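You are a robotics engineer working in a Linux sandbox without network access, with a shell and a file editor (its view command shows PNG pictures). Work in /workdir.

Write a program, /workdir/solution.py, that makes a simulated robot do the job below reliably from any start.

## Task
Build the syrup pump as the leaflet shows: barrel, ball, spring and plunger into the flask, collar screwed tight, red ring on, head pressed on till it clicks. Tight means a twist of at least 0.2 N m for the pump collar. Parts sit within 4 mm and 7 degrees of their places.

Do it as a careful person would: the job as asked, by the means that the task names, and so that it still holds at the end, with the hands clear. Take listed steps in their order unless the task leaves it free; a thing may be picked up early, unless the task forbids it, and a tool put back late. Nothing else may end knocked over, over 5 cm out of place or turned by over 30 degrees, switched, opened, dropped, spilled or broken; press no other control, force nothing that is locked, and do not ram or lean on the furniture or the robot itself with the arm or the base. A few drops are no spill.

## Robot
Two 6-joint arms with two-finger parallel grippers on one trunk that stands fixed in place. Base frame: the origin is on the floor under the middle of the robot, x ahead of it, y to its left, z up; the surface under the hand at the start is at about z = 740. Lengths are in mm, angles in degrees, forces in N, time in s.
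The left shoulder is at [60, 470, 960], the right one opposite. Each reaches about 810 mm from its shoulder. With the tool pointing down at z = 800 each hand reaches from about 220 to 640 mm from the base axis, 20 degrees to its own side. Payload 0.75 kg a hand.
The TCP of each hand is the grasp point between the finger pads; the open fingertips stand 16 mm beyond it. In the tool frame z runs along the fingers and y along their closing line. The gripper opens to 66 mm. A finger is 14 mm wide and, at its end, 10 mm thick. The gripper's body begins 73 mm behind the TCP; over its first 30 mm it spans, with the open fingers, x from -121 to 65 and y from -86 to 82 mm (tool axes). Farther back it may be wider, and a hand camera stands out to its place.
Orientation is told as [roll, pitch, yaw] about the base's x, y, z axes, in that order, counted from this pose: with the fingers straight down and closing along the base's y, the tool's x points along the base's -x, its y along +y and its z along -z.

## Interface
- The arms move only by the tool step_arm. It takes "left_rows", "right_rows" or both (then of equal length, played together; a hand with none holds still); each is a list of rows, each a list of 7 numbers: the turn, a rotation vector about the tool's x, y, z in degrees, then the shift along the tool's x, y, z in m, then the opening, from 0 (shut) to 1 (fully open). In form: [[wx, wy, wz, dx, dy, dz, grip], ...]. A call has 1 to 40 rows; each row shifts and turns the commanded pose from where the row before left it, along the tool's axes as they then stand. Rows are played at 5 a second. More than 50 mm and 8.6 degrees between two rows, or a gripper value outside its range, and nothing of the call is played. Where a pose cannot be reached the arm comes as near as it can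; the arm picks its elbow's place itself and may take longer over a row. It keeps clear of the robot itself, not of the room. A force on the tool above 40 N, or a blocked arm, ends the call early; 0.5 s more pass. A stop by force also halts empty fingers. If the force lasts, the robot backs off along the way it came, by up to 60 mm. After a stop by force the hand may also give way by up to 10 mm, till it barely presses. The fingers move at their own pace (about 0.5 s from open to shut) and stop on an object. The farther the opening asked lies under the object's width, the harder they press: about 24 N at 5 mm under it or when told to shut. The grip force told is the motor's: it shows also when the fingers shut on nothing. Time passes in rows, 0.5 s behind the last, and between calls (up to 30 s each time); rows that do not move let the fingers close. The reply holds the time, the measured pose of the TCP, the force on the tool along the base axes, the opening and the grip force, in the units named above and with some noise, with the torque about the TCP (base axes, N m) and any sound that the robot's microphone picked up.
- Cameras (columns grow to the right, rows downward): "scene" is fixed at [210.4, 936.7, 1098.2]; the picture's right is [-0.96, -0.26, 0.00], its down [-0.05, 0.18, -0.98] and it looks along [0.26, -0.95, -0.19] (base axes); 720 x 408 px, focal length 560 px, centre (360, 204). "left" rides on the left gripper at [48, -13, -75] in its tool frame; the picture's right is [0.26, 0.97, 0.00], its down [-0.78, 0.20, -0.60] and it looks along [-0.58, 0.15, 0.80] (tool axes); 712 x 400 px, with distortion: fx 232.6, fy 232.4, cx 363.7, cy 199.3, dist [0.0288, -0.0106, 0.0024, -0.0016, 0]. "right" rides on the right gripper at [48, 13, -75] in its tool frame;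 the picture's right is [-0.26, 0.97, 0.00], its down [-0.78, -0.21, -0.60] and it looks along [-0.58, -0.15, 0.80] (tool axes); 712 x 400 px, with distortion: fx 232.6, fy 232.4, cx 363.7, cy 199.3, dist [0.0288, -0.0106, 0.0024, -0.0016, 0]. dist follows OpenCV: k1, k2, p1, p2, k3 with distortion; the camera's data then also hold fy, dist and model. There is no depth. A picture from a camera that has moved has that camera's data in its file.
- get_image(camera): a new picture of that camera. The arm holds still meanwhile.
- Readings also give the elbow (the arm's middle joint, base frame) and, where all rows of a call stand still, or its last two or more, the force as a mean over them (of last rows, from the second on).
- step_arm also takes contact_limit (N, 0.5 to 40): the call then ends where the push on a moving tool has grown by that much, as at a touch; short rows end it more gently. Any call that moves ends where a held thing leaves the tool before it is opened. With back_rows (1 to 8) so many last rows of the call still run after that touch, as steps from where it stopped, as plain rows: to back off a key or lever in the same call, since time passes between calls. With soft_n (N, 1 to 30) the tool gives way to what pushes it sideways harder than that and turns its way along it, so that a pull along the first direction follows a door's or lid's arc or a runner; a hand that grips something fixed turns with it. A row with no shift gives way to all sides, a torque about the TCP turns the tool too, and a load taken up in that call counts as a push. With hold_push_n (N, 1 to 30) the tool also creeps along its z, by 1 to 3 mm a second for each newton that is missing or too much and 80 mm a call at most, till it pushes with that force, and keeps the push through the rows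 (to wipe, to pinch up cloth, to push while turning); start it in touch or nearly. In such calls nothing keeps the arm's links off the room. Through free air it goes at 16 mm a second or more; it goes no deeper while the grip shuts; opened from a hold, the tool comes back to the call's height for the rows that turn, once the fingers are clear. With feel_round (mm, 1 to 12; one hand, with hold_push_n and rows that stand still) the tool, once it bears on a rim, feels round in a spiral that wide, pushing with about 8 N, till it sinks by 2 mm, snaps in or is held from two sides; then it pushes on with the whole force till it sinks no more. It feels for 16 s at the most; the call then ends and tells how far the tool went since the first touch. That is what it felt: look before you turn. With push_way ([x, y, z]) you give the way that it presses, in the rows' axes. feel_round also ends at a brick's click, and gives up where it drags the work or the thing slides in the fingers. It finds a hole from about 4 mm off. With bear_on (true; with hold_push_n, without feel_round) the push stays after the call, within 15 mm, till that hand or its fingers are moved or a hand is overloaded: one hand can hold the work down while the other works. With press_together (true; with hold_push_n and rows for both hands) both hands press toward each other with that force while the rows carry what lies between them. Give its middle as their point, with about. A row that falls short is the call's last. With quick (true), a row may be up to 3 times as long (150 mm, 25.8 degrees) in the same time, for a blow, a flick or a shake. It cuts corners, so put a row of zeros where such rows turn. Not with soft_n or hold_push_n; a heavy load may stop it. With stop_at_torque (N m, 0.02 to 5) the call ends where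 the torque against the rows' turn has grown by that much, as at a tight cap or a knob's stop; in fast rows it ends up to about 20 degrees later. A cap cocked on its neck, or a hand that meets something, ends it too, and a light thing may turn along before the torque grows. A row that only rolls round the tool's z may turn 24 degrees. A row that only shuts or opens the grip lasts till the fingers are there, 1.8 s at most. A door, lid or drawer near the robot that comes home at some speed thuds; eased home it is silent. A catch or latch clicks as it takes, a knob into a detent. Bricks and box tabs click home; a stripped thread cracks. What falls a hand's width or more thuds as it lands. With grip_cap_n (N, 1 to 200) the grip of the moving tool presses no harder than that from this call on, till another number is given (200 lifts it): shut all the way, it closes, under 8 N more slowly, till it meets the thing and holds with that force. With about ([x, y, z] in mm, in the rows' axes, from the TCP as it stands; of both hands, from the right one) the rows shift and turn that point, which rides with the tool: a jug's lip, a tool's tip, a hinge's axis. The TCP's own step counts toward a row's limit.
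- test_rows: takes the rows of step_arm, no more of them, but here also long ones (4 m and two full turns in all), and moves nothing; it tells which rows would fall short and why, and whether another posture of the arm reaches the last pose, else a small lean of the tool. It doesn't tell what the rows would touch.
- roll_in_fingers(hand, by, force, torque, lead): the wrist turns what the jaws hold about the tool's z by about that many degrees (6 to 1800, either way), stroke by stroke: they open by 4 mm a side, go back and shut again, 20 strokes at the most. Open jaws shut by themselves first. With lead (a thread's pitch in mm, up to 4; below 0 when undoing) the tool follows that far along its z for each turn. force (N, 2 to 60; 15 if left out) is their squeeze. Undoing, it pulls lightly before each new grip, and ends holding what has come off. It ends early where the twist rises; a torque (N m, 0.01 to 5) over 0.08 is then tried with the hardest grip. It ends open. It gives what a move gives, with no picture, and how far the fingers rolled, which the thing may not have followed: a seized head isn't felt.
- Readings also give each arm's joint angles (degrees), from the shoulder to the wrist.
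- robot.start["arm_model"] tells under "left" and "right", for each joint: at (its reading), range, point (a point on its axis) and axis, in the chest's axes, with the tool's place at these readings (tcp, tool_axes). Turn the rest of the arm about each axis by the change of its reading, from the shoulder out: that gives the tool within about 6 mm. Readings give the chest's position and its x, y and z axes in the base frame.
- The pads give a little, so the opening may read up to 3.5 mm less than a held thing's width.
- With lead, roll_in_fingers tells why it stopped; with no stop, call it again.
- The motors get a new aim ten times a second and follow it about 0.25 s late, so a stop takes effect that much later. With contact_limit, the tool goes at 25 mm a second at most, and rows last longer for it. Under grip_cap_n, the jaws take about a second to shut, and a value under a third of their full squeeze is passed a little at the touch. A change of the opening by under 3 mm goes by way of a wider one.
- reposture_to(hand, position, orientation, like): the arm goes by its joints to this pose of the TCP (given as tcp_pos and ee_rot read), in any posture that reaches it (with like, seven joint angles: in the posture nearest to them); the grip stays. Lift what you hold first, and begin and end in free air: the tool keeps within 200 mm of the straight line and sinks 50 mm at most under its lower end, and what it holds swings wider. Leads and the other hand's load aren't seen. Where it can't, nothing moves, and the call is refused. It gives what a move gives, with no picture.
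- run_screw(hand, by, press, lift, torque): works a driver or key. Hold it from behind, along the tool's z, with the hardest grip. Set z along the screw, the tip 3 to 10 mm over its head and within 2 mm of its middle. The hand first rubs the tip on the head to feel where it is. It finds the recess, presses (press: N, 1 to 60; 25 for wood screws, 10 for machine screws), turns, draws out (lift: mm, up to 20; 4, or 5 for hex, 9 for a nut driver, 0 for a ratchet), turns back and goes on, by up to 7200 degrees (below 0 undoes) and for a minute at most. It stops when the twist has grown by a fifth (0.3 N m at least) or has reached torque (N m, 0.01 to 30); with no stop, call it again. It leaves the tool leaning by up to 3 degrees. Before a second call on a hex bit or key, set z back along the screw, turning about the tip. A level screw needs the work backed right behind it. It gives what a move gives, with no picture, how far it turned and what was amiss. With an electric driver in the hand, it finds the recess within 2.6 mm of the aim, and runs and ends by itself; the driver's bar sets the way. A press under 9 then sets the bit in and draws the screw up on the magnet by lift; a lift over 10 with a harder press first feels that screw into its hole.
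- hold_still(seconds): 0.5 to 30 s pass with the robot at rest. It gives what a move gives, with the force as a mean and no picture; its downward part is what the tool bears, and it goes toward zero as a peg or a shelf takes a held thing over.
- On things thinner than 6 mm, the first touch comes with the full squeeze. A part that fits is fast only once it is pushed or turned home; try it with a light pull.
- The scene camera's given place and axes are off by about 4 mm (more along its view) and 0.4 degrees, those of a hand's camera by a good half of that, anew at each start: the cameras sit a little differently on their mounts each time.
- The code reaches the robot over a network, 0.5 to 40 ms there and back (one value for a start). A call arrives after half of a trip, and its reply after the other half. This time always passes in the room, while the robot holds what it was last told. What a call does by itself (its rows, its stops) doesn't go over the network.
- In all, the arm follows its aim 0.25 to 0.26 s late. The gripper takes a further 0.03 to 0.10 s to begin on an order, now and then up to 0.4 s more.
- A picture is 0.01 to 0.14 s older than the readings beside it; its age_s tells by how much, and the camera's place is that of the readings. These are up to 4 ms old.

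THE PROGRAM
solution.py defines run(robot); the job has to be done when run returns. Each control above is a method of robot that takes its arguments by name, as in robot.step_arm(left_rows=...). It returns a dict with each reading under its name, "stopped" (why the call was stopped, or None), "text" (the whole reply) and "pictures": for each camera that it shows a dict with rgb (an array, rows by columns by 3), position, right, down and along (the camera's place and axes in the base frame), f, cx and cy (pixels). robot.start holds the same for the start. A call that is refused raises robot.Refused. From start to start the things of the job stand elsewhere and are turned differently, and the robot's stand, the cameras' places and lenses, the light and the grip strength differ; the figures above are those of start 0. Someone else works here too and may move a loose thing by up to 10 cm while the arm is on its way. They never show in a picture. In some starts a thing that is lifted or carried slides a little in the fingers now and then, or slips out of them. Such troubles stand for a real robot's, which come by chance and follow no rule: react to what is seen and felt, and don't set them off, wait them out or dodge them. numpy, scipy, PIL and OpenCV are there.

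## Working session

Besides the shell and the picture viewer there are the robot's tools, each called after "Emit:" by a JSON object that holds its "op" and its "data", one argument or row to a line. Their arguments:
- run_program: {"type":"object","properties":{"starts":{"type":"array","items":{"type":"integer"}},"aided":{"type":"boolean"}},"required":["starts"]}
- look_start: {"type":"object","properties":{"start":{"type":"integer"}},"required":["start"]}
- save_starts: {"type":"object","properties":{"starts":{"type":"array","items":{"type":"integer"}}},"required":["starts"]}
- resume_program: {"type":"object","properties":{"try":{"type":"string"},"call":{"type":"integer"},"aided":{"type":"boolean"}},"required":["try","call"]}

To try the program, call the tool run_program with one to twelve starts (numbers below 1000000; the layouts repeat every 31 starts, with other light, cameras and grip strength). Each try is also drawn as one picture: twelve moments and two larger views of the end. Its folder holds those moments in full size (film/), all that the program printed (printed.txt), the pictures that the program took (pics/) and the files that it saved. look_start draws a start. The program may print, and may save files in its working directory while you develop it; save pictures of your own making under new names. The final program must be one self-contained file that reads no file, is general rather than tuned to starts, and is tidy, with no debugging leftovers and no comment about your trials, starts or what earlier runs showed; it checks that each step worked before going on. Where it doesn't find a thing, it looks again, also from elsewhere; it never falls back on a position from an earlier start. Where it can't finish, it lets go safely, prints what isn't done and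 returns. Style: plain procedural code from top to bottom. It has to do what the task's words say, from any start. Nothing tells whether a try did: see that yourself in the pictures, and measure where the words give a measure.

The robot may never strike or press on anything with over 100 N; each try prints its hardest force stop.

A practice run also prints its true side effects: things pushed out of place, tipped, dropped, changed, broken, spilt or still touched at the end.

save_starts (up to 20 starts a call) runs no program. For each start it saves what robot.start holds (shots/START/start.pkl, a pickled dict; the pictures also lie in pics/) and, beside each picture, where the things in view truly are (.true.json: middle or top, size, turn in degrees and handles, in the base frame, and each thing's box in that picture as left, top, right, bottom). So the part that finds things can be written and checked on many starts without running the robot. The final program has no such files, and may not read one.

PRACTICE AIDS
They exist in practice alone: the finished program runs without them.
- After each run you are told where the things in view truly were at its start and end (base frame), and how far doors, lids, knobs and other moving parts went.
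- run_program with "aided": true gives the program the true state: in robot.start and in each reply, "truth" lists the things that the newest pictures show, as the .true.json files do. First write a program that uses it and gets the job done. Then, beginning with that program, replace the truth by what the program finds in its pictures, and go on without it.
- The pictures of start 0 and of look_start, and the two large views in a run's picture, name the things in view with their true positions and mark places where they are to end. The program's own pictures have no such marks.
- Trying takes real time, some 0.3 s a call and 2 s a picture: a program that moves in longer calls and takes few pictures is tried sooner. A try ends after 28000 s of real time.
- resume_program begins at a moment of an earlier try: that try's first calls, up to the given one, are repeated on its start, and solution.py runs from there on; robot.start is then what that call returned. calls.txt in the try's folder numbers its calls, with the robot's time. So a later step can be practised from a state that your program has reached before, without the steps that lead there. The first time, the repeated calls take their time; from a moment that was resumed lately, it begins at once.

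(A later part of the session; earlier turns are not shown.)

View /workdir/tmp/a.png

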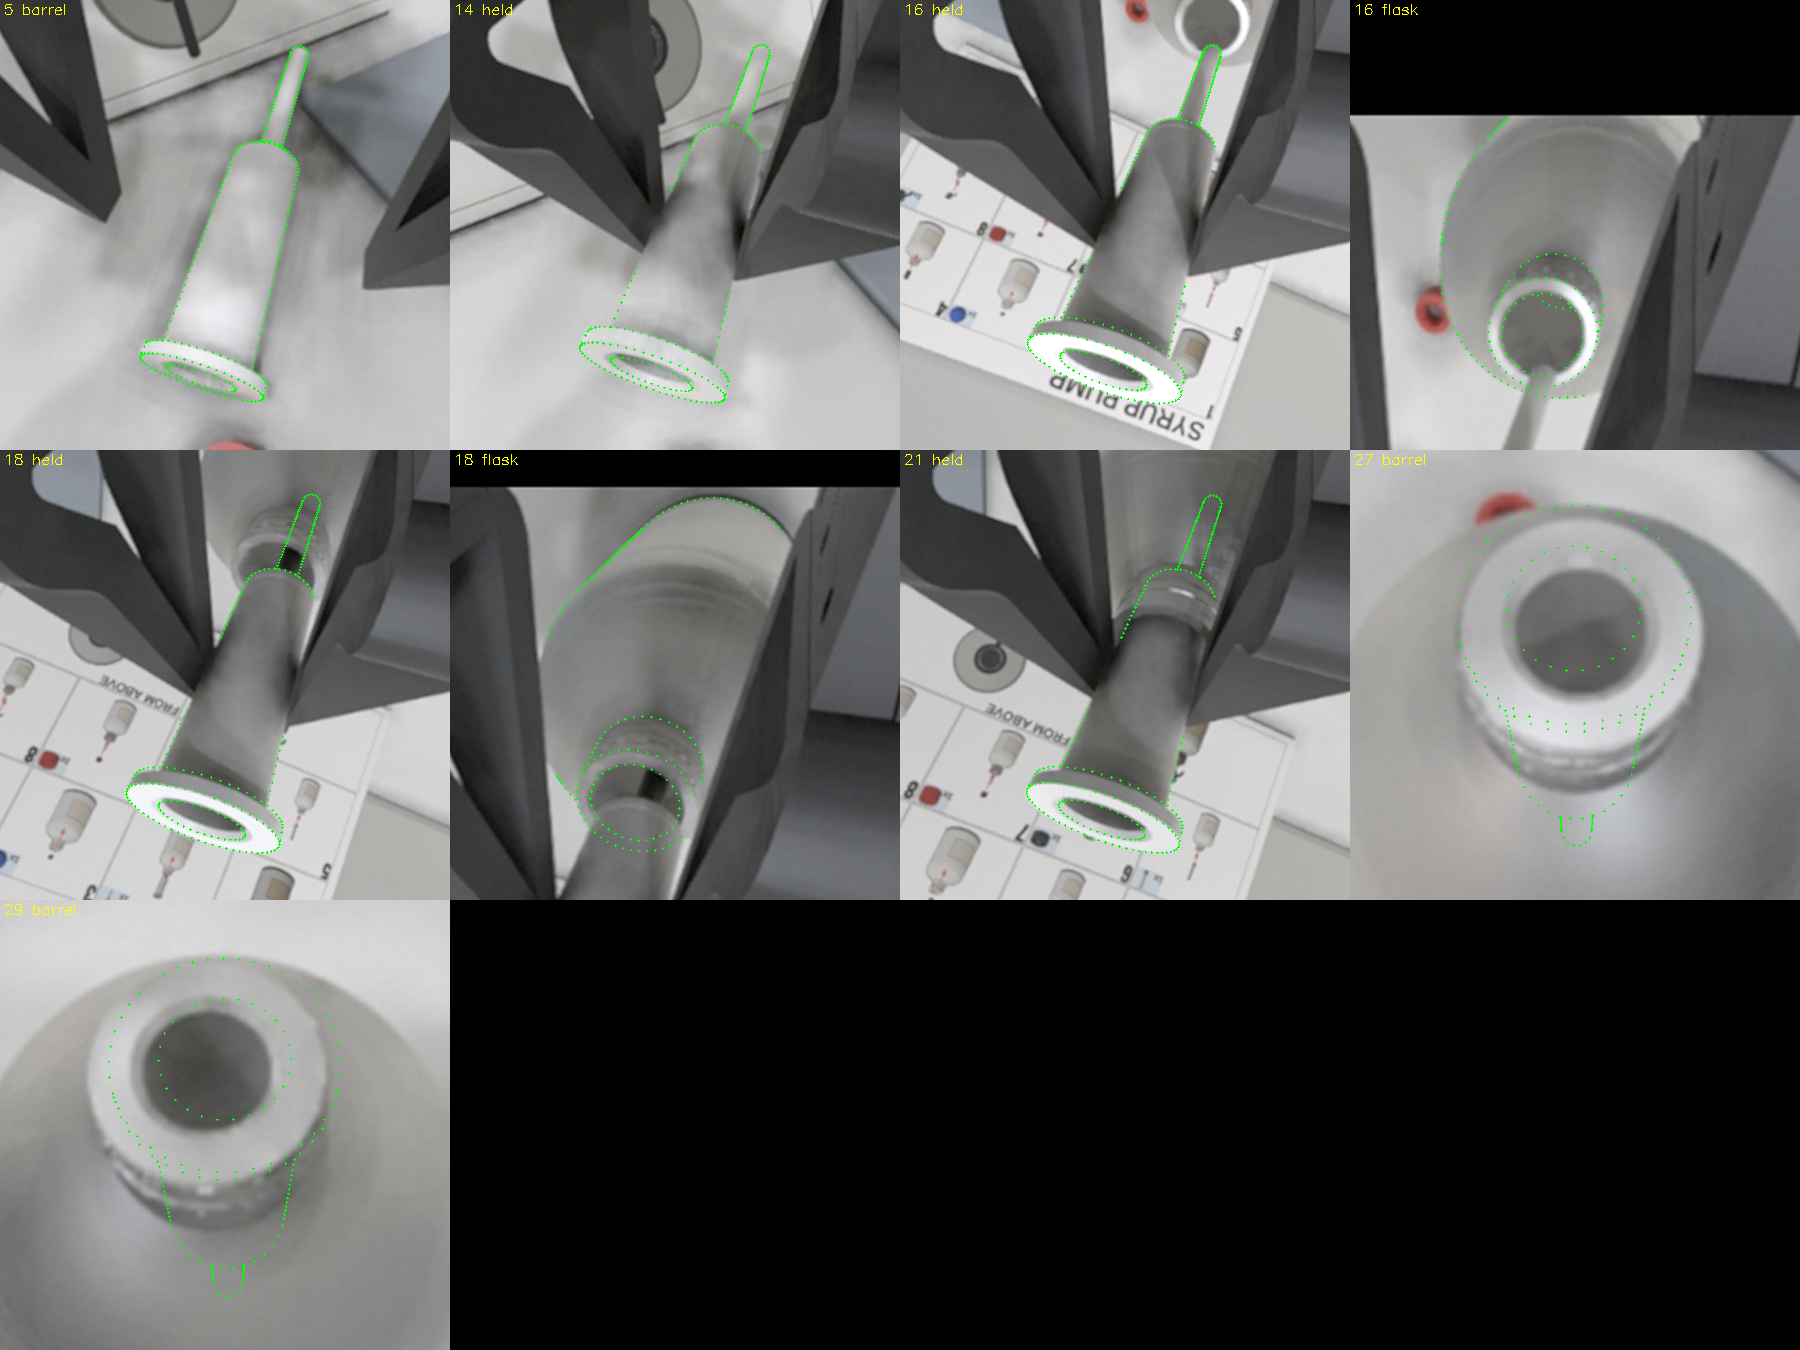

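```bash
cd /workdir && ls && wc -l src/*.py exp/*.py && cat src/10_core.py
```

```text
__pycache__
build.sh
dev_wrap.py
devlib.py
exp
mont.py
pics
py
runs
sheet.py
shots
solution.py
src
start0
tmp
  329 src/10_core.py
   62 src/15_shapes.py
  144 src/20_camera.py
  115 src/30_calibrate.py
  110 src/40_outline.py
  101 src/50_room.py
   54 src/55_travel.py
   85 src/60_grasp.py
   51 exp/base.py
   26 exp/cam.py
   15 exp/e1.py
   12 exp/e2.py
   19 exp/e3.py
   16 exp/e4.py
   31 exp/kin.py
   90 exp/lib.py
   15 exp/survey.py
 1275 total
"""Builds the syrup pump: barrel, ball, spring, plunger, collar, ring and head go onto the flask.

Lengths are in mm, angles in degrees. A pose is a pair (place, axes) in the base frame.
"""
import cv2
import numpy as np
from scipy import ndimage
from scipy.spatial.transform import Rotation

HANDS = ("left", "right")
SIDE = {"left": 1, "right": -1}
UP = np.array([0.0, 0.0, 1.0])
TABLE_Z, BOARD_Z = 740.0, 748.0
FULL_OPEN = 66.0

STATE = {}


class Trouble(Exception):
    """A step did not work out."""


# ---------------------------------------------------------------- geometry

def unit(v):
    v = np.asarray(v, float)
    return v / (np.linalg.norm(v, axis=-1, keepdims=True) + 1e-12)


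def turn(vector):
    return Rotation.from_rotvec(vector, degrees=True).as_matrix()


def turn_of(axes):
    return Rotation.from_matrix(axes).as_rotvec(degrees=True)


def about_y(angle):
    c, s = np.cos(np.radians(angle)), np.sin(np.radians(angle))
    return np.array([[c, 0, s], [0, 1, 0], [-s, 0, c]])


def about_z(angle):
    c, s = np.cos(np.radians(angle)), np.sin(np.radians(angle))
    return np.array([[c, -s, 0], [s, c, 0], [0, 0, 1]])


def heading(angle):
    return about_z(angle)[:, 0]


def bearing(v):
    return np.degrees(np.arctan2(v[1], v[0]))


def wrap(angle):
    return (angle + 180) % 360 - 180


def angle_between(a, b):
    return np.degrees(np.arccos(np.clip(unit(a) @ unit(b), -1, 1)))


def frame_on(axis):
    """Axes whose z is the given direction."""
    z = unit(axis)
    x = unit(np.cross([0, 1, 0] if abs(z[1]) < 0.9 else [1, 0, 0], z))
    return np.column_stack([x, np.cross(z, x), z])


def chain(outer, inner):
    return outer[0] + outer[1] @ inner[0], outer[1] @ inner[1]


def relative(outer, pose):
    return (pose[0] - outer[0]) @ outer[1], outer[1].T @ pose[1]


def carry(pose, points):
    return pose[0] + np.asarray(points, float) @ pose[1].T


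def moved(pose, shift):
    return pose[0] + shift, pose[1]


def solve(misfit, x, spread, scale, rounds=4, noise=0.5):
    """Robust least squares. The unknowns are expected at zero, give or take their spread.

    Returns the unknowns, the misfits left and the unknowns' covariance.
    """
    x, spread = np.array(x, float), np.array(spread, float)
    for _ in range(rounds):
        errors = misfit(x)
        slopes = np.array([(misfit(x + 1e-3 * step) - errors) * 1e3 for step in np.eye(len(x))])
        step = np.zeros(len(x))
        for _ in range(4):
            weighted = slopes / (1 + ((errors + step @ slopes) / scale) ** 2) / noise ** 2
            normal = weighted @ slopes.T + np.diag(spread ** -2)
            step = -np.linalg.solve(normal, weighted @ errors + x / spread ** 2)
        x = x + step
    return x, misfit(x), np.linalg.inv(normal)


# ---------------------------------------------------------------- the arms' kinematics

UPPER_ARM = np.array([59.55, 0.0, 300.0])
FOREARM, WRIST_TO_TCP = 300.0, 199.8
TOOL_DOWN = np.diag([-1.0, 1.0, -1.0])
JOINT_LOW = np.array([-60, -60, 20, -160, 14, -168])
JOINT_HIGH = np.array([130, 69.5, 160, 160, 120, 168])


def shoulder(hand):
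    return np.array([60.0, 470.0 * SIDE[hand], 960.0])


def links(hand, q):
    """The elbow, the wrist, the tool's axes and the six joint axes."""
    s = SIDE[hand]
    waist = about_z(-s * q[0])
    fore = waist @ about_y(q[1] + q[2])
    rolled = fore @ about_z(-s * q[3])
    tool = rolled @ about_y(q[4]) @ about_z(-s * q[5])
    elbow = shoulder(hand) + waist @ about_y(q[1]) @ UPPER_ARM
    axes = np.array([-s * UP, waist[:, 1], waist[:, 1], -s * fore[:, 2], rolled[:, 1], -s * tool[:, 2]])
    return elbow, elbow + FOREARM * fore[:, 2], tool, axes


def forward(hand, q):
    _, wrist, tool, _ = links(hand, q)
    return wrist + WRIST_TO_TCP * tool[:, 2], tool


def inverse(hand, place, axes):
    """The joint angles for a pose; out of reach, those of the stretched arm."""
    s = SIDE[hand]
    wrist = place - WRIST_TO_TCP * axes[:, 2] - shoulder(hand)
    upper = np.linalg.norm(UPPER_ARM)
    crook = np.arctan2(UPPER_ARM[0], UPPER_ARM[2])
    bend = np.arccos(np.clip((wrist @ wrist - upper ** 2 - FOREARM ** 2) / (2 * upper * FOREARM), -1, 1))
    lean = np.arctan2(np.hypot(*wrist[:2]), wrist[2])
    lean -= np.arctan2(FOREARM * np.sin(bend), upper + FOREARM * np.cos(bend))
    q = np.degrees([-s * np.arctan2(wrist[1], wrist[0]), lean - crook, bend + crook])
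    m = (about_z(-s * q[0]) @ about_y(q[1] + q[2])).T @ axes
    return np.r_[q, np.degrees([-s * np.arctan2(m[1, 2], m[0, 2]), np.arccos(np.clip(m[2, 2], -1, 1)),
                                -s * np.arctan2(m[2, 1], -m[2, 0])])]


def weight_torque(hand, q):
    """The torque of the arm's own weight on each joint, N m."""
    elbow, wrist, tool, axes = links(hand, q)
    base = shoulder(hand)
    points = np.array([base, base, elbow, wrist, wrist, wrist])
    centres = np.array([(base + elbow) / 2, 0.45 * elbow + 0.55 * wrist, wrist + tool @ [-10, 0, 90]])
    carried = np.array([[0.8, 0.7, 0.9]] * 2 + [[0, 0.7, 0.9]] + [[0, 0, 0.9]] * 3)
    moment = carried @ centres - carried.sum(1)[:, None] * points
    return 0.00981 * (moment[:, 0] * axes[:, 1] - moment[:, 1] * axes[:, 0])


def joint_error(hand, q):
    """What the joints truly stand beyond their readings."""
    arm = STATE[hand]
    return arm["offsets"] + arm["flex"] * (weight_torque(hand, q) - [0, 7, 3.8, 0, 0, 0])


def true_pose(hand, q):
    return forward(hand, q + joint_error(hand, q))


def joints_for(hand, place, axes):
    """The readings at which the tool truly has this pose."""
    q = inverse(hand, place, axes)
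    return q - joint_error(hand, q)


def joint_margin(q):
    return min((q - JOINT_LOW).min(), (JOINT_HIGH - q).min())


def sag_and_drag(hand, q):
    """How far each joint hangs beyond its command, and how far friction makes it trail."""
    load = weight_torque(hand, q)
    sag = [0, 0.35, 0, 0, -0.15, 0] + load * [0, 0.1, 0.17, 0.4, 0.3, 0]
    return sag, np.array([0.27, 0.13 * abs(load[1]), 0.45, 0.25, 0.2, 0.4])


# ---------------------------------------------------------------- moving

def take_reply(reply):
    STATE["reply"] = reply
    for hand in HANDS:
        axes = Rotation.from_euler("xyz", reply[hand + "_ee_rot"], degrees=True).as_matrix() @ TOOL_DOWN
        STATE[hand]["q"] = inverse(hand, np.array(reply[hand + "_tcp_pos"], float), axes)
        STATE[hand]["width"] = reply[hand + "_grip_width"]
    return reply


def begin(robot):
    STATE.clear()
    STATE.update(robot=robot, things={})
    for hand in HANDS:
        STATE[hand] = {"offsets": np.zeros(6), "flex": np.zeros(6), "mount": np.zeros(6), "grip": FULL_OPEN,
                       "holds": None}
    take_reply(robot.start)
    for hand in HANDS:
        STATE[hand]["command"] = STATE[hand]["q"].copy()


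def tool_pose(hand):
    return true_pose(hand, STATE[hand]["q"])


def play(hand, commands, **options):
    """Sends joint commands, one a row. Returns why the arm was stopped, if it was."""
    arm = STATE[hand]
    rows = []
    place, axes = forward(hand, arm["command"])
    for q in commands:
        goal, goal_axes = forward(hand, q)
        spin = turn_of(axes.T @ goal_axes)
        count = int(max(np.linalg.norm(goal - place) / 48, np.linalg.norm(spin) / 8.4)) + 1
        for k in range(count):
            shift = (axes @ turn(spin * k / count)).T @ (goal - place) / count / 1000
            rows.append([float(v) for v in (*(spin / count), *shift, arm["grip"] / FULL_OPEN)])
        place, axes = goal, goal_axes
    arm["command"] = np.array(commands[-1])
    for k in range(0, len(rows), 40):
        reply = take_reply(STATE["robot"].step_arm(**{hand + "_rows": rows[k:k + 40]}, **options))
        if reply["stopped"]:
            lose_command(hand)
            return reply["stopped"]
    return None


def lose_command(hand):
    """After a move that the robot steered itself, the command is only known roughly."""
    arm = STATE[hand]
    arm["command"] = arm["q"] - sag_and_drag(hand, arm["q"])[0]
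    arm["lost"] = True


def renew_command(hand):
    """In free air, gives the arm an absolute command at the place where it stands."""
    arm = STATE[hand]
    command = arm["q"] - sag_and_drag(hand, arm["q"])[0]
    place, axes = forward(hand, command)
    angles = Rotation.from_matrix(axes @ TOOL_DOWN).as_euler("xyz", degrees=True)
    try:
        take_reply(STATE["robot"].reposture_to(hand=hand, position=place.tolist(), orientation=angles.tolist(),
                                               like=np.insert(command, 2, 0).tolist()))
    except STATE["robot"].Refused:
        return
    arm["command"], arm["lost"] = command, False


def follow(hand, path, **options):
    """Leads the joints along a list of readings, making up for sag and friction."""
    commands, last, way = [], STATE[hand]["q"].copy(), np.zeros(6)
    for q in path:
        shifted = abs(q - last) > 0.08
        way[shifted] = np.sign(q - last)[shifted]
        last[shifted] = q[shifted]
        sag, drag = sag_and_drag(hand, q)
        commands.append(q - sag + way * drag)
    return play(hand, commands, **options)


def joint_path(hand, start, goal, step=35.0):
    """Readings along a move by the joints, gentle at its ends."""
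    rough = [forward(hand, start + (goal - start) * t) for t in np.linspace(0, 1, 7)]
    length = sum(max(np.linalg.norm(b[0] - a[0]) / step, np.linalg.norm(turn_of(a[1].T @ b[1])) / 7)
                 for a, b in zip(rough, rough[1:]))
    shares = np.cumsum([0.5] + [1.0] * int(length) + [0.5, 0.2])
    return [start + (goal - start) * t for t in shares / shares[-1]]


def straight_path(hand, start, goal, step=10.0):
    """Readings along a straight move between two true poses."""
    spin = turn_of(start[1].T @ goal[1])
    count = int(max(np.linalg.norm(goal[0] - start[0]) / step, np.linalg.norm(spin) / 5)) + 1
    return [joints_for(hand, start[0] + (goal[0] - start[0]) * t, start[1] @ turn(spin * t))
            for t in np.arange(1, count + 1) / count]


def move_joints(hand, goal, step=35.0):
    return follow(hand, joint_path(hand, STATE[hand]["q"], np.asarray(goal, float), step))


def move_straight(hand, pose, step=10.0, **options):
    return follow(hand, straight_path(hand, tool_pose(hand), pose, step), **options)


def joint_levers(hand, q, point):
    """How a point that rides with the tool moves for a degree at each joint."""
    here = carry(true_pose(hand, q), point)
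    return np.column_stack([(carry(true_pose(hand, q + 0.01 * e), point) - here) * 100 for e in np.eye(6)])


def settle(hand, pose, point=(0, 0, 10), level=0.8, height=1.5, tries=8):
    """Works a point of the tool to where this pose has it, against friction. Returns what is left to go."""
    arm = STATE[hand]
    goal, aim = joints_for(hand, *pose), carry(pose, point)
    extra = np.zeros(6)
    for _ in range(tries):
        miss = aim - carry(tool_pose(hand), point)
        if np.hypot(*miss[:2]) < level and abs(miss[2]) < height:
            break
        step = np.where(abs(goal - arm["q"]) > [0.35, 0.6, 0.7, 1.2, 1.2, 1.0], goal - arm["q"], 0)
        levers = joint_levers(hand, arm["q"], point)
        weights = np.array([1, 1, 1 if abs(miss[2]) > height else 0.1])
        freedom = np.array([0.15, 0.5 if abs(miss[2]) > height else 0.02, 0.15, 1, 1, 0.01])
        scaled = weights[:, None] * levers * freedom
        step += freedom * np.linalg.solve(scaled.T @ scaled + 0.1 * np.eye(6), scaled.T @ (weights * (miss - levers @ step)))
        way = np.sign(step) * (abs(step) * np.linalg.norm(levers, axis=0) > 0.25) + np.sign(step) * (abs(step) > 0.9)
        way = np.sign(way)
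        extra = np.where(way * extra > 0, extra, 0)
        sag, drag = sag_and_drag(hand, arm["q"])
        wanted = arm["q"] + step
        if play(hand, [np.where(way != 0, wanted - sag + 0.8 * way * drag + extra, arm["command"])]):
            break
        extra += 0.7 * (wanted - arm["q"]) * (way != 0)
    return aim - carry(tool_pose(hand), point)


def set_grip(hand, width, **options):
    STATE[hand]["grip"] = float(np.clip(width, 0, FULL_OPEN))
    play(hand, [STATE[hand]["command"]] * 2, **options)
    return STATE[hand]["width"]
```

```bash
cd /workdir && cat src/15_shapes.py src/20_camera.py src/30_calibrate.py
```

```text
# ---------------------------------------------------------------- the parts' shapes

def turned(*corners):
    """A solid turned about z, from the corners (radius, height) of its section, counter-clockwise."""
    return np.array(corners, float), (np.zeros(3), np.eye(3))


def rod(start, end, radius):
    along = np.subtract(end, start)
    length = np.linalg.norm(along)
    return turned((0, 0), (radius, 0), (radius, length), (0, length))[0], (np.array(start, float), frame_on(along))


SHAPES = {
    "flask": [turned((0, 0), (47.5, 0), (47.5, 98), (45.1, 108), (37.5, 119), (16.7, 132), (16.7, 150), (12.5, 150),
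                     (12.5, 100), (0, 100))],
    "barrel": [turned((0, 0), (4, 0), (4, 60), (11.75, 68), (11.75, 135), (15.75, 135), (15.75, 138), (9, 138),
                      (9, 72), (0, 72))],
    "ball": [turned(*[(6 * np.sin(a), 6 - 6 * np.cos(a)) for a in np.linspace(0, np.pi, 13)])],
    "spring": [turned((6.3, 0), (7.6, 0), (7.6, 30), (6.3, 30))],
    "plunger": [turned((0, 0), (8.5, 0), (8.5, 10.5), (5, 10.5), (5, 73), (4, 74), (0, 74))],
    "collar": [turned((18, 0), (21.5, 0), (21.5, 20), (5.65, 20), (5.65, 17), (18, 17))],
    "ring": [turned((5.7, 0), (11, 0), (11, 13), (5.7, 13))],
    "head": [turned((5.3, 0), (11, 0), (11, 17), (16, 17), (16, 27), (14, 29), (0, 29), (0, 12), (5.3, 12)),
             rod((14, 0, 21.5), (47, 0, 20.8), 3.75), rod((46, 0, 21.3), (52.5, 0, 10.3), 3.7)],
}
HEIGHT = {name: solids[0][0][:, 1].max() for name, solids in SHAPES.items()}


def solids_of(name, pose):
    return [(profile, chain(pose, local)) for profile, local in SHAPES[name]]


def inside_profile(profile, r, z):
    a, b = profile, np.roll(profile, -1, 0)
    a, b = a[a[:, 1] != b[:, 1]], b[a[:, 1] != b[:, 1]]
    share = (z[..., None] - a[:, 1]) / (b[:, 1] - a[:, 1])
    return ((share >= 0) & (share < 1) & (r[..., None] < a[:, 0] + share * (b[:, 0] - a[:, 0]))).sum(-1) % 2 == 1


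def distance_to(solid, points):
    """How far each point is from the solid; below zero inside it."""
    profile, (place, axes) = solid
    local = (points - place) @ axes
    spots = np.column_stack([np.hypot(local[:, 0], local[:, 1]), local[:, 2]])
    steps = np.roll(profile, -1, 0) - profile
    offsets = spots[:, None] - profile
    shares = np.clip((offsets * steps).sum(2) / (steps * steps).sum(1), 0, 1)
    distance = np.linalg.norm(offsets - shares[..., None] * steps, axis=2).min(1)
    return np.where(inside_profile(profile, *spots.T), -distance, distance)


def surface_points(solids, spacing):
    points = []
    for profile, pose in solids:
        for a, b in zip(profile, np.roll(profile, -1, 0)):
            for r, z in np.linspace(a, b, int(np.linalg.norm(b - a) / spacing) + 1, endpoint=False):
                angles = np.linspace(0, 2 * np.pi, 4 * int(np.ceil(1.6 * r / spacing)) or 1, endpoint=False)
                points.append(carry(pose, np.column_stack([r * np.cos(angles), r * np.sin(angles), z + 0 * angles])))
    return np.vstack(points)

# ---------------------------------------------------------------- the hand cameras

LEFT_CAMERA_PLACE = np.array([47.8, -12.7, -74.85])
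LEFT_CAMERA_AXES = Rotation.from_matrix(np.array([[0.2558, 0.9667, 0.0], [-0.776, 0.2054, -0.5965],
                                                  [-0.5766, 0.1526, 0.8026]]).T).as_matrix()


def camera_in_tool(hand):
    mirror = np.array([1, SIDE[hand], 1])
    axes = mirror[:, None] * LEFT_CAMERA_AXES * [SIDE[hand], 1, 1]
    mount = STATE[hand]["mount"]
    return LEFT_CAMERA_PLACE * mirror + mount[:3], turn(mount[3:]) @ axes


def camera_pose(hand, q):
    place, axes = true_pose(hand, q)
    offset, twist = camera_in_tool(hand)
    return place + axes @ offset, axes @ twist


def project(view, points, pose=None):
    place, axes = view["pose"] if pose is None else pose
    lens = view["lens"]
    seen = (np.asarray(points, float) - place) @ axes
    depth = np.maximum(seen[..., 2], 0.01)
    x, y = seen[..., 0] / depth, seen[..., 1] / depth
    k1, k2, p1, p2 = lens["dist"][:4]
    r2 = np.minimum(x * x + y * y, 4.2)
    gain = 1 + k1 * r2 + k2 * r2 * r2
    near = r2 < 4.2
    return np.stack([lens["f"] * (x * gain + near * (2 * p1 * x * y + p2 * (r2 + 2 * x * x))) + lens["cx"],
                     lens["fy"] * (y * gain + near * (p1 * (r2 + 2 * y * y) + 2 * p2 * x * y)) + lens["cy"]], -1)


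def rays(view, pixels):
    """Directions of pixels in the camera's own axes."""
    lens = view["lens"]
    pixels = np.asarray(pixels, float)
    a, b = (pixels[..., 0] - lens["cx"]) / lens["f"], (pixels[..., 1] - lens["cy"]) / lens["fy"]
    k1, k2, p1, p2 = lens["dist"][:4]
    x, y = a, b
    for _ in range(8):
        r2 = np.minimum(x * x + y * y, 4.2)
        gain = 1 + k1 * r2 + k2 * r2 * r2
        x, y = (a - 2 * p1 * x * y - p2 * (r2 + 2 * x * x)) / gain, (b - p1 * (r2 + 2 * y * y) - 2 * p2 * x * y) / gain
    return np.stack([x, y, np.ones_like(x)], -1)


def on_plane(pose, directions, height):
    d = directions @ pose[1].T
    return pose[0] + d * ((height - pose[0][2]) / np.minimum(d[..., 2], -1e-3))[..., None]


def sample(image, pixels):
    """The picture's values at these pixels; zero outside it."""
    flat = np.clip(np.asarray(pixels, np.float32).reshape(-1, 2), -9999, 9999)
    padded = np.zeros(((len(flat) // 1024 + 1) * 1024, 2), np.float32)
    padded[:len(flat)] = flat
    values = cv2.remap(image, padded.reshape(-1, 1024, 2), None, cv2.INTER_LINEAR, borderMode=cv2.BORDER_CONSTANT)
    return values.reshape((-1,) + image.shape[2:])[:len(flat)].reshape(np.shape(pixels)[:-1] + image.shape[2:])


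def blur(image, sigma):
    return cv2.GaussianBlur(image.astype(np.float32), (0, 0), sigma)


def make_view(hand, picture):
    arm = STATE[hand]
    return {"hand": hand, "rgb": np.asarray(picture["rgb"], np.float32), "q": arm["q"].copy(), "width": arm["width"],
            "lens": {key: picture[key] for key in ("f", "fy", "cx", "cy", "dist")}, "pose": camera_pose(hand, arm["q"])}


def look(hand):
    return make_view(hand, STATE["robot"].get_image(camera=hand)["pictures"][hand])


# One finger in the tool's axes, y counted from its pad: the corners of the tip, and the far ends of the
# two long edges that the camera sees. FINGER_PIECES are convex pieces that together cover the finger.
FINGER_EDGES = np.array([[8.77, 0.33, 17.34], [-1.13, -0.08, 16.29], [20.04, 26.13, -39.86], [-28.84, 7.68, -60.23]])
FINGER_PIECES = [np.vstack([FINGER_EDGES, [19, 8, -60]]),
                 np.array([[17.2 + 10.5 * np.cos(a), y, -49 + 10.5 * np.sin(a)]
                           for a in np.radians(np.arange(-90, 91, 30)) for y in (6.5, 27.5)]),
                 np.array([[x, y, z] for x, z in ((19.7, -48), (19.7, -75), (-29, -60), (-29, -72)) for y in (7, 27.5)])]


def on_finger(points, width, side):
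    return (points + [0, width / 2, 0]) * [1, side, 1]


def fill_hull(mask, pixels, value):
    corners = cv2.convexHull(np.clip(pixels * 16, -60000, 60000).astype(np.int32))
    cv2.fillConvexPoly(mask, corners, value, shift=4)


def free_of_fingers(view):
    """1 where the picture shows something other than the hand's own fingers."""
    if "free" not in view:
        mask = np.ones(view["rgb"].shape[:2], np.uint8)
        for side in (-1, 1):
            for piece in FINGER_PIECES:
                points = on_finger(piece, view["width"], side)
                fill_hull(mask, project(view, points, camera_in_tool(view["hand"])), 0)
        view["free"] = cv2.erode(mask, np.ones((7, 7)), borderValue=1).astype(np.float32)
    return view["free"]


def whitened(view):
    """The picture divided by the colour of the table top."""
    if "white" not in view:
        rows, columns = view["rgb"].shape[:2]
        grid = np.stack(np.meshgrid(np.arange(4, columns, 8), np.arange(4, rows, 8)), -1).reshape(-1, 2)
        x, y, _ = on_plane(view["pose"], rays(view, grid), TABLE_Z).T
        free = sample(free_of_fingers(view), grid) > 0.5
        table = free & (x > 240) & (x < 740) & (y > -400) & (y < 480)
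        colours = sample(view["rgb"], grid[table if table.sum() > 60 else free])
        light = colours.sum(1)
        low, high = np.percentile(light, [82, 96])
        view["white"] = view["rgb"] / np.median(colours[(light >= low) & (light <= high)], 0).astype(np.float32)
    return view["white"]


def step_along(image, pixels, normals, reach, sign=1):
    """Looks along each normal for the steepest rise (sign -1: fall, 0: either). Returns offsets and heights."""
    spots = np.arange(-reach - 1.5, reach + 1.6, 0.5)
    values = sample(image, pixels[:, None] + normals[:, None] * spots[None, :, None])
    rise = values[:, 4:] - values[:, :-4]
    if rise.ndim == 3:
        rise = np.linalg.norm(rise, axis=2) / np.sqrt(3)
    else:
        sign = np.broadcast_to(sign, len(pixels))[:, None]
        rise = np.where(sign == 0, abs(rise), rise * sign)
    rows = np.arange(len(pixels))
    best = (rise[:, 1:-1] * (1 - 0.4 * (spots[3:-3] / reach) ** 2)).argmax(1) + 1
    before, peak, after = rise[rows, best - 1], rise[rows, best], rise[rows, best + 1]
    fine = np.clip(0.25 * (before - after) / np.minimum(before - 2 * peak + after, -1e-6), -0.5, 0.5)
    return spots[best + 2] + fine, np.where((peak >= before) & (peak >= after), peak, 0)


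def normals_of(view, points, tangents, pose=None):
    pixels = project(view, points, pose)
    along = unit(project(view, points + 0.1 * tangents, pose) - pixels)
    return pixels, np.column_stack([-along[:, 1], along[:, 0]])


# ---------------------------------------------------------------- calibration

BOARD_HALF = np.array([160.0, 135.0])
USUAL_FLEX = np.array([0, 0.01, 0.08, 0, 0.05, 0])


def finger_outline(width):
    points, tangents = [], []
    for side in (-1, 1):
        for a, b, shares in ((0, 2, np.linspace(0.08, 0.6, 10)), (1, 0, np.linspace(0.25, 0.75, 4)),
                             (3, 1, np.linspace(0.15, 0.95, 12))):
            edge = FINGER_EDGES[b] - FINGER_EDGES[a]
            points.append(on_finger(FINGER_EDGES[a] + shares[:, None] * edge, width, side))
            tangents.append(np.tile(-side * unit(edge) * [1, side, 1], (len(shares), 1)))
    return np.vstack(points), np.vstack(tangents)


def calibrate_mount(hand, views):
    """Finds how the camera sits on the hand from the outline of the open fingers."""
    arm = STATE[hand]
    greys = [blur(view["rgb"].mean(2), 0.6) for view in views]
    for reach in (16, 10, 6, 3, 2):
        marks = []
        for view, grey in zip(views, greys):
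            points, tangents = finger_outline(view["width"])
            pixels, normals = normals_of(view, points, tangents, camera_in_tool(hand))
            light = np.percentile(grey[:120], 75)
            offsets, heights = step_along(np.minimum(grey, 0.5 * light) if reach > 3 else grey, pixels, normals, reach)
            good = heights > 0.1 * light
            marks.append((view, points[good], (pixels + normals * offsets[:, None])[good], normals[good]))

        def misfit(mount):
            arm["mount"] = mount
            pose = camera_in_tool(hand)
            return np.concatenate([((project(view, points, pose) - seen) * normals).sum(1)
                                   for view, points, seen, normals in marks])

        arm["mount"] = solve(misfit, arm["mount"], [4, 4, 4, 0.35, 0.35, 0.35], max(0.4, reach / 6), 2)[0]


def board_colour(view):
    """True where the picture has the blue-grey of the parts board."""
    white = blur(whitened(view), 1.2) + 0.02
    tint = np.log(white[..., 2] / white[..., 0])
    return (tint > 0.065) & (tint < 0.3) & (white[..., 1] > 0.3) & (white[..., 1] < 0.95) & (free_of_fingers(view) > 0)


def board_rim(view):
    """Pixels at which the board meets the lighter table, with their outward normals."""
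    mask = cv2.morphologyEx(board_colour(view).astype(np.uint8), cv2.MORPH_OPEN, np.ones((5, 5)))
    contours = [c[:, 0].astype(float) for c in cv2.findContours(mask, cv2.RETR_EXTERNAL, cv2.CHAIN_APPROX_NONE)[0]
                if cv2.contourArea(c) > 800]
    if not contours:
        return np.zeros((0, 2)), np.zeros((0, 2))
    pixels = np.vstack([c[::5] for c in contours])
    along = unit(np.vstack([(np.roll(c, -7, 0) - np.roll(c, 7, 0))[::5] for c in contours]))
    normals = np.column_stack([-along[:, 1], along[:, 0]])
    red = blur(whitened(view)[..., 0], 0.7)
    offsets, heights = step_along(red, pixels, normals, 4)
    pixels = pixels + normals * offsets[:, None]
    good = (heights > 0.08) & (sample(red, pixels + 4 * normals) > 1.12 * sample(red, pixels - 4 * normals))
    for way in (-5, 5):
        good &= sample(free_of_fingers(view), pixels + way * normals) > 0.99
    return pixels[good], normals[good]


def rough_board(views):
    xs, ys = np.arange(180, 760, 4.0), np.arange(-460, 240, 4.0)
    grid = np.stack(np.meshgrid(xs, ys, [BOARD_Z], indexing="ij"), -1)[:, :, 0]
    votes = sum(2 * sample(board_colour(view).astype(np.float32), project(view, grid))
                - sample(free_of_fingers(view), project(view, grid)) for view in views)
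    fit = ndimage.uniform_filter(np.clip(votes / 2, -1, 1), (BOARD_HALF / 2).astype(int), mode="constant", cval=-1)
    if fit.max() < 0.2:
        raise Trouble("the parts board is not to be seen")
    i, j = np.unravel_index(fit.argmax(), fit.shape)
    return np.array([xs[i], ys[j], 0.0])


def rim_misfit(pose, directions, nudged):
    """How far, in pixels, the seen rim lies off the nearest side of the board."""
    board = STATE["board"]
    axes = about_z(board[2])[:2, :2]
    eye = (pose[0][:2] - board[:2]) @ axes
    rows = np.arange(len(directions))
    spots = (on_plane(pose, directions, BOARD_Z)[:, :2] - board[:2]) @ axes
    outward = (on_plane(pose, nudged, BOARD_Z)[:, :2] - board[:2]) @ axes - spots
    axis = (abs(abs(spots) - BOARD_HALF)).argmin(1)
    side = np.sign(spots[rows, axis])
    facing = side * eye[axis] > BOARD_HALF[axis]
    deeper = (pose[0][2] - TABLE_Z) / (pose[0][2] - BOARD_Z)
    place = eye[axis] + (spots[rows, axis] - eye[axis]) * np.where(facing, deeper, 1)
    return (side * place - BOARD_HALF[axis]) / np.maximum(side * outward[rows, axis], 0.5)


def calibrate_joints(views):
    """Finds the joints' errors and the board's place that make all views of the board's rim agree."""
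    board = rough_board(views)
    rims = [(view, rays(view, pixels), rays(view, pixels + normals))
            for view in views for pixels, normals in [board_rim(view)] if len(pixels)]
    spread = np.r_[np.tile([1, 0.7, 0.7, 2.5, 1.5, 2.5, 0.05, 0.1, 0.1, 0.1, 0.5], 2), 100, 100, 10]

    def misfit(x):
        for hand, part in zip(HANDS, (x[:10], x[11:21])):
            STATE[hand]["offsets"], STATE[hand]["flex"] = part[:6], np.r_[0, part[6:], 0] + USUAL_FLEX
        STATE["board"] = board + x[22:]
        return np.concatenate([rim_misfit(camera_pose(view["hand"], view["q"]), seen, nudged)
                               + x[10 if view["hand"] == "left" else 21] for view, seen, nudged in rims])

    x = np.zeros(len(spread))
    for scale in (12, 4, 1.2, 0.5):
        x, errors, _ = solve(misfit, x, spread, scale, 3, max(scale, 1.5))
    for view in views:
        view["pose"] = camera_pose(view["hand"], view["q"])
    return np.median(abs(errors))
```

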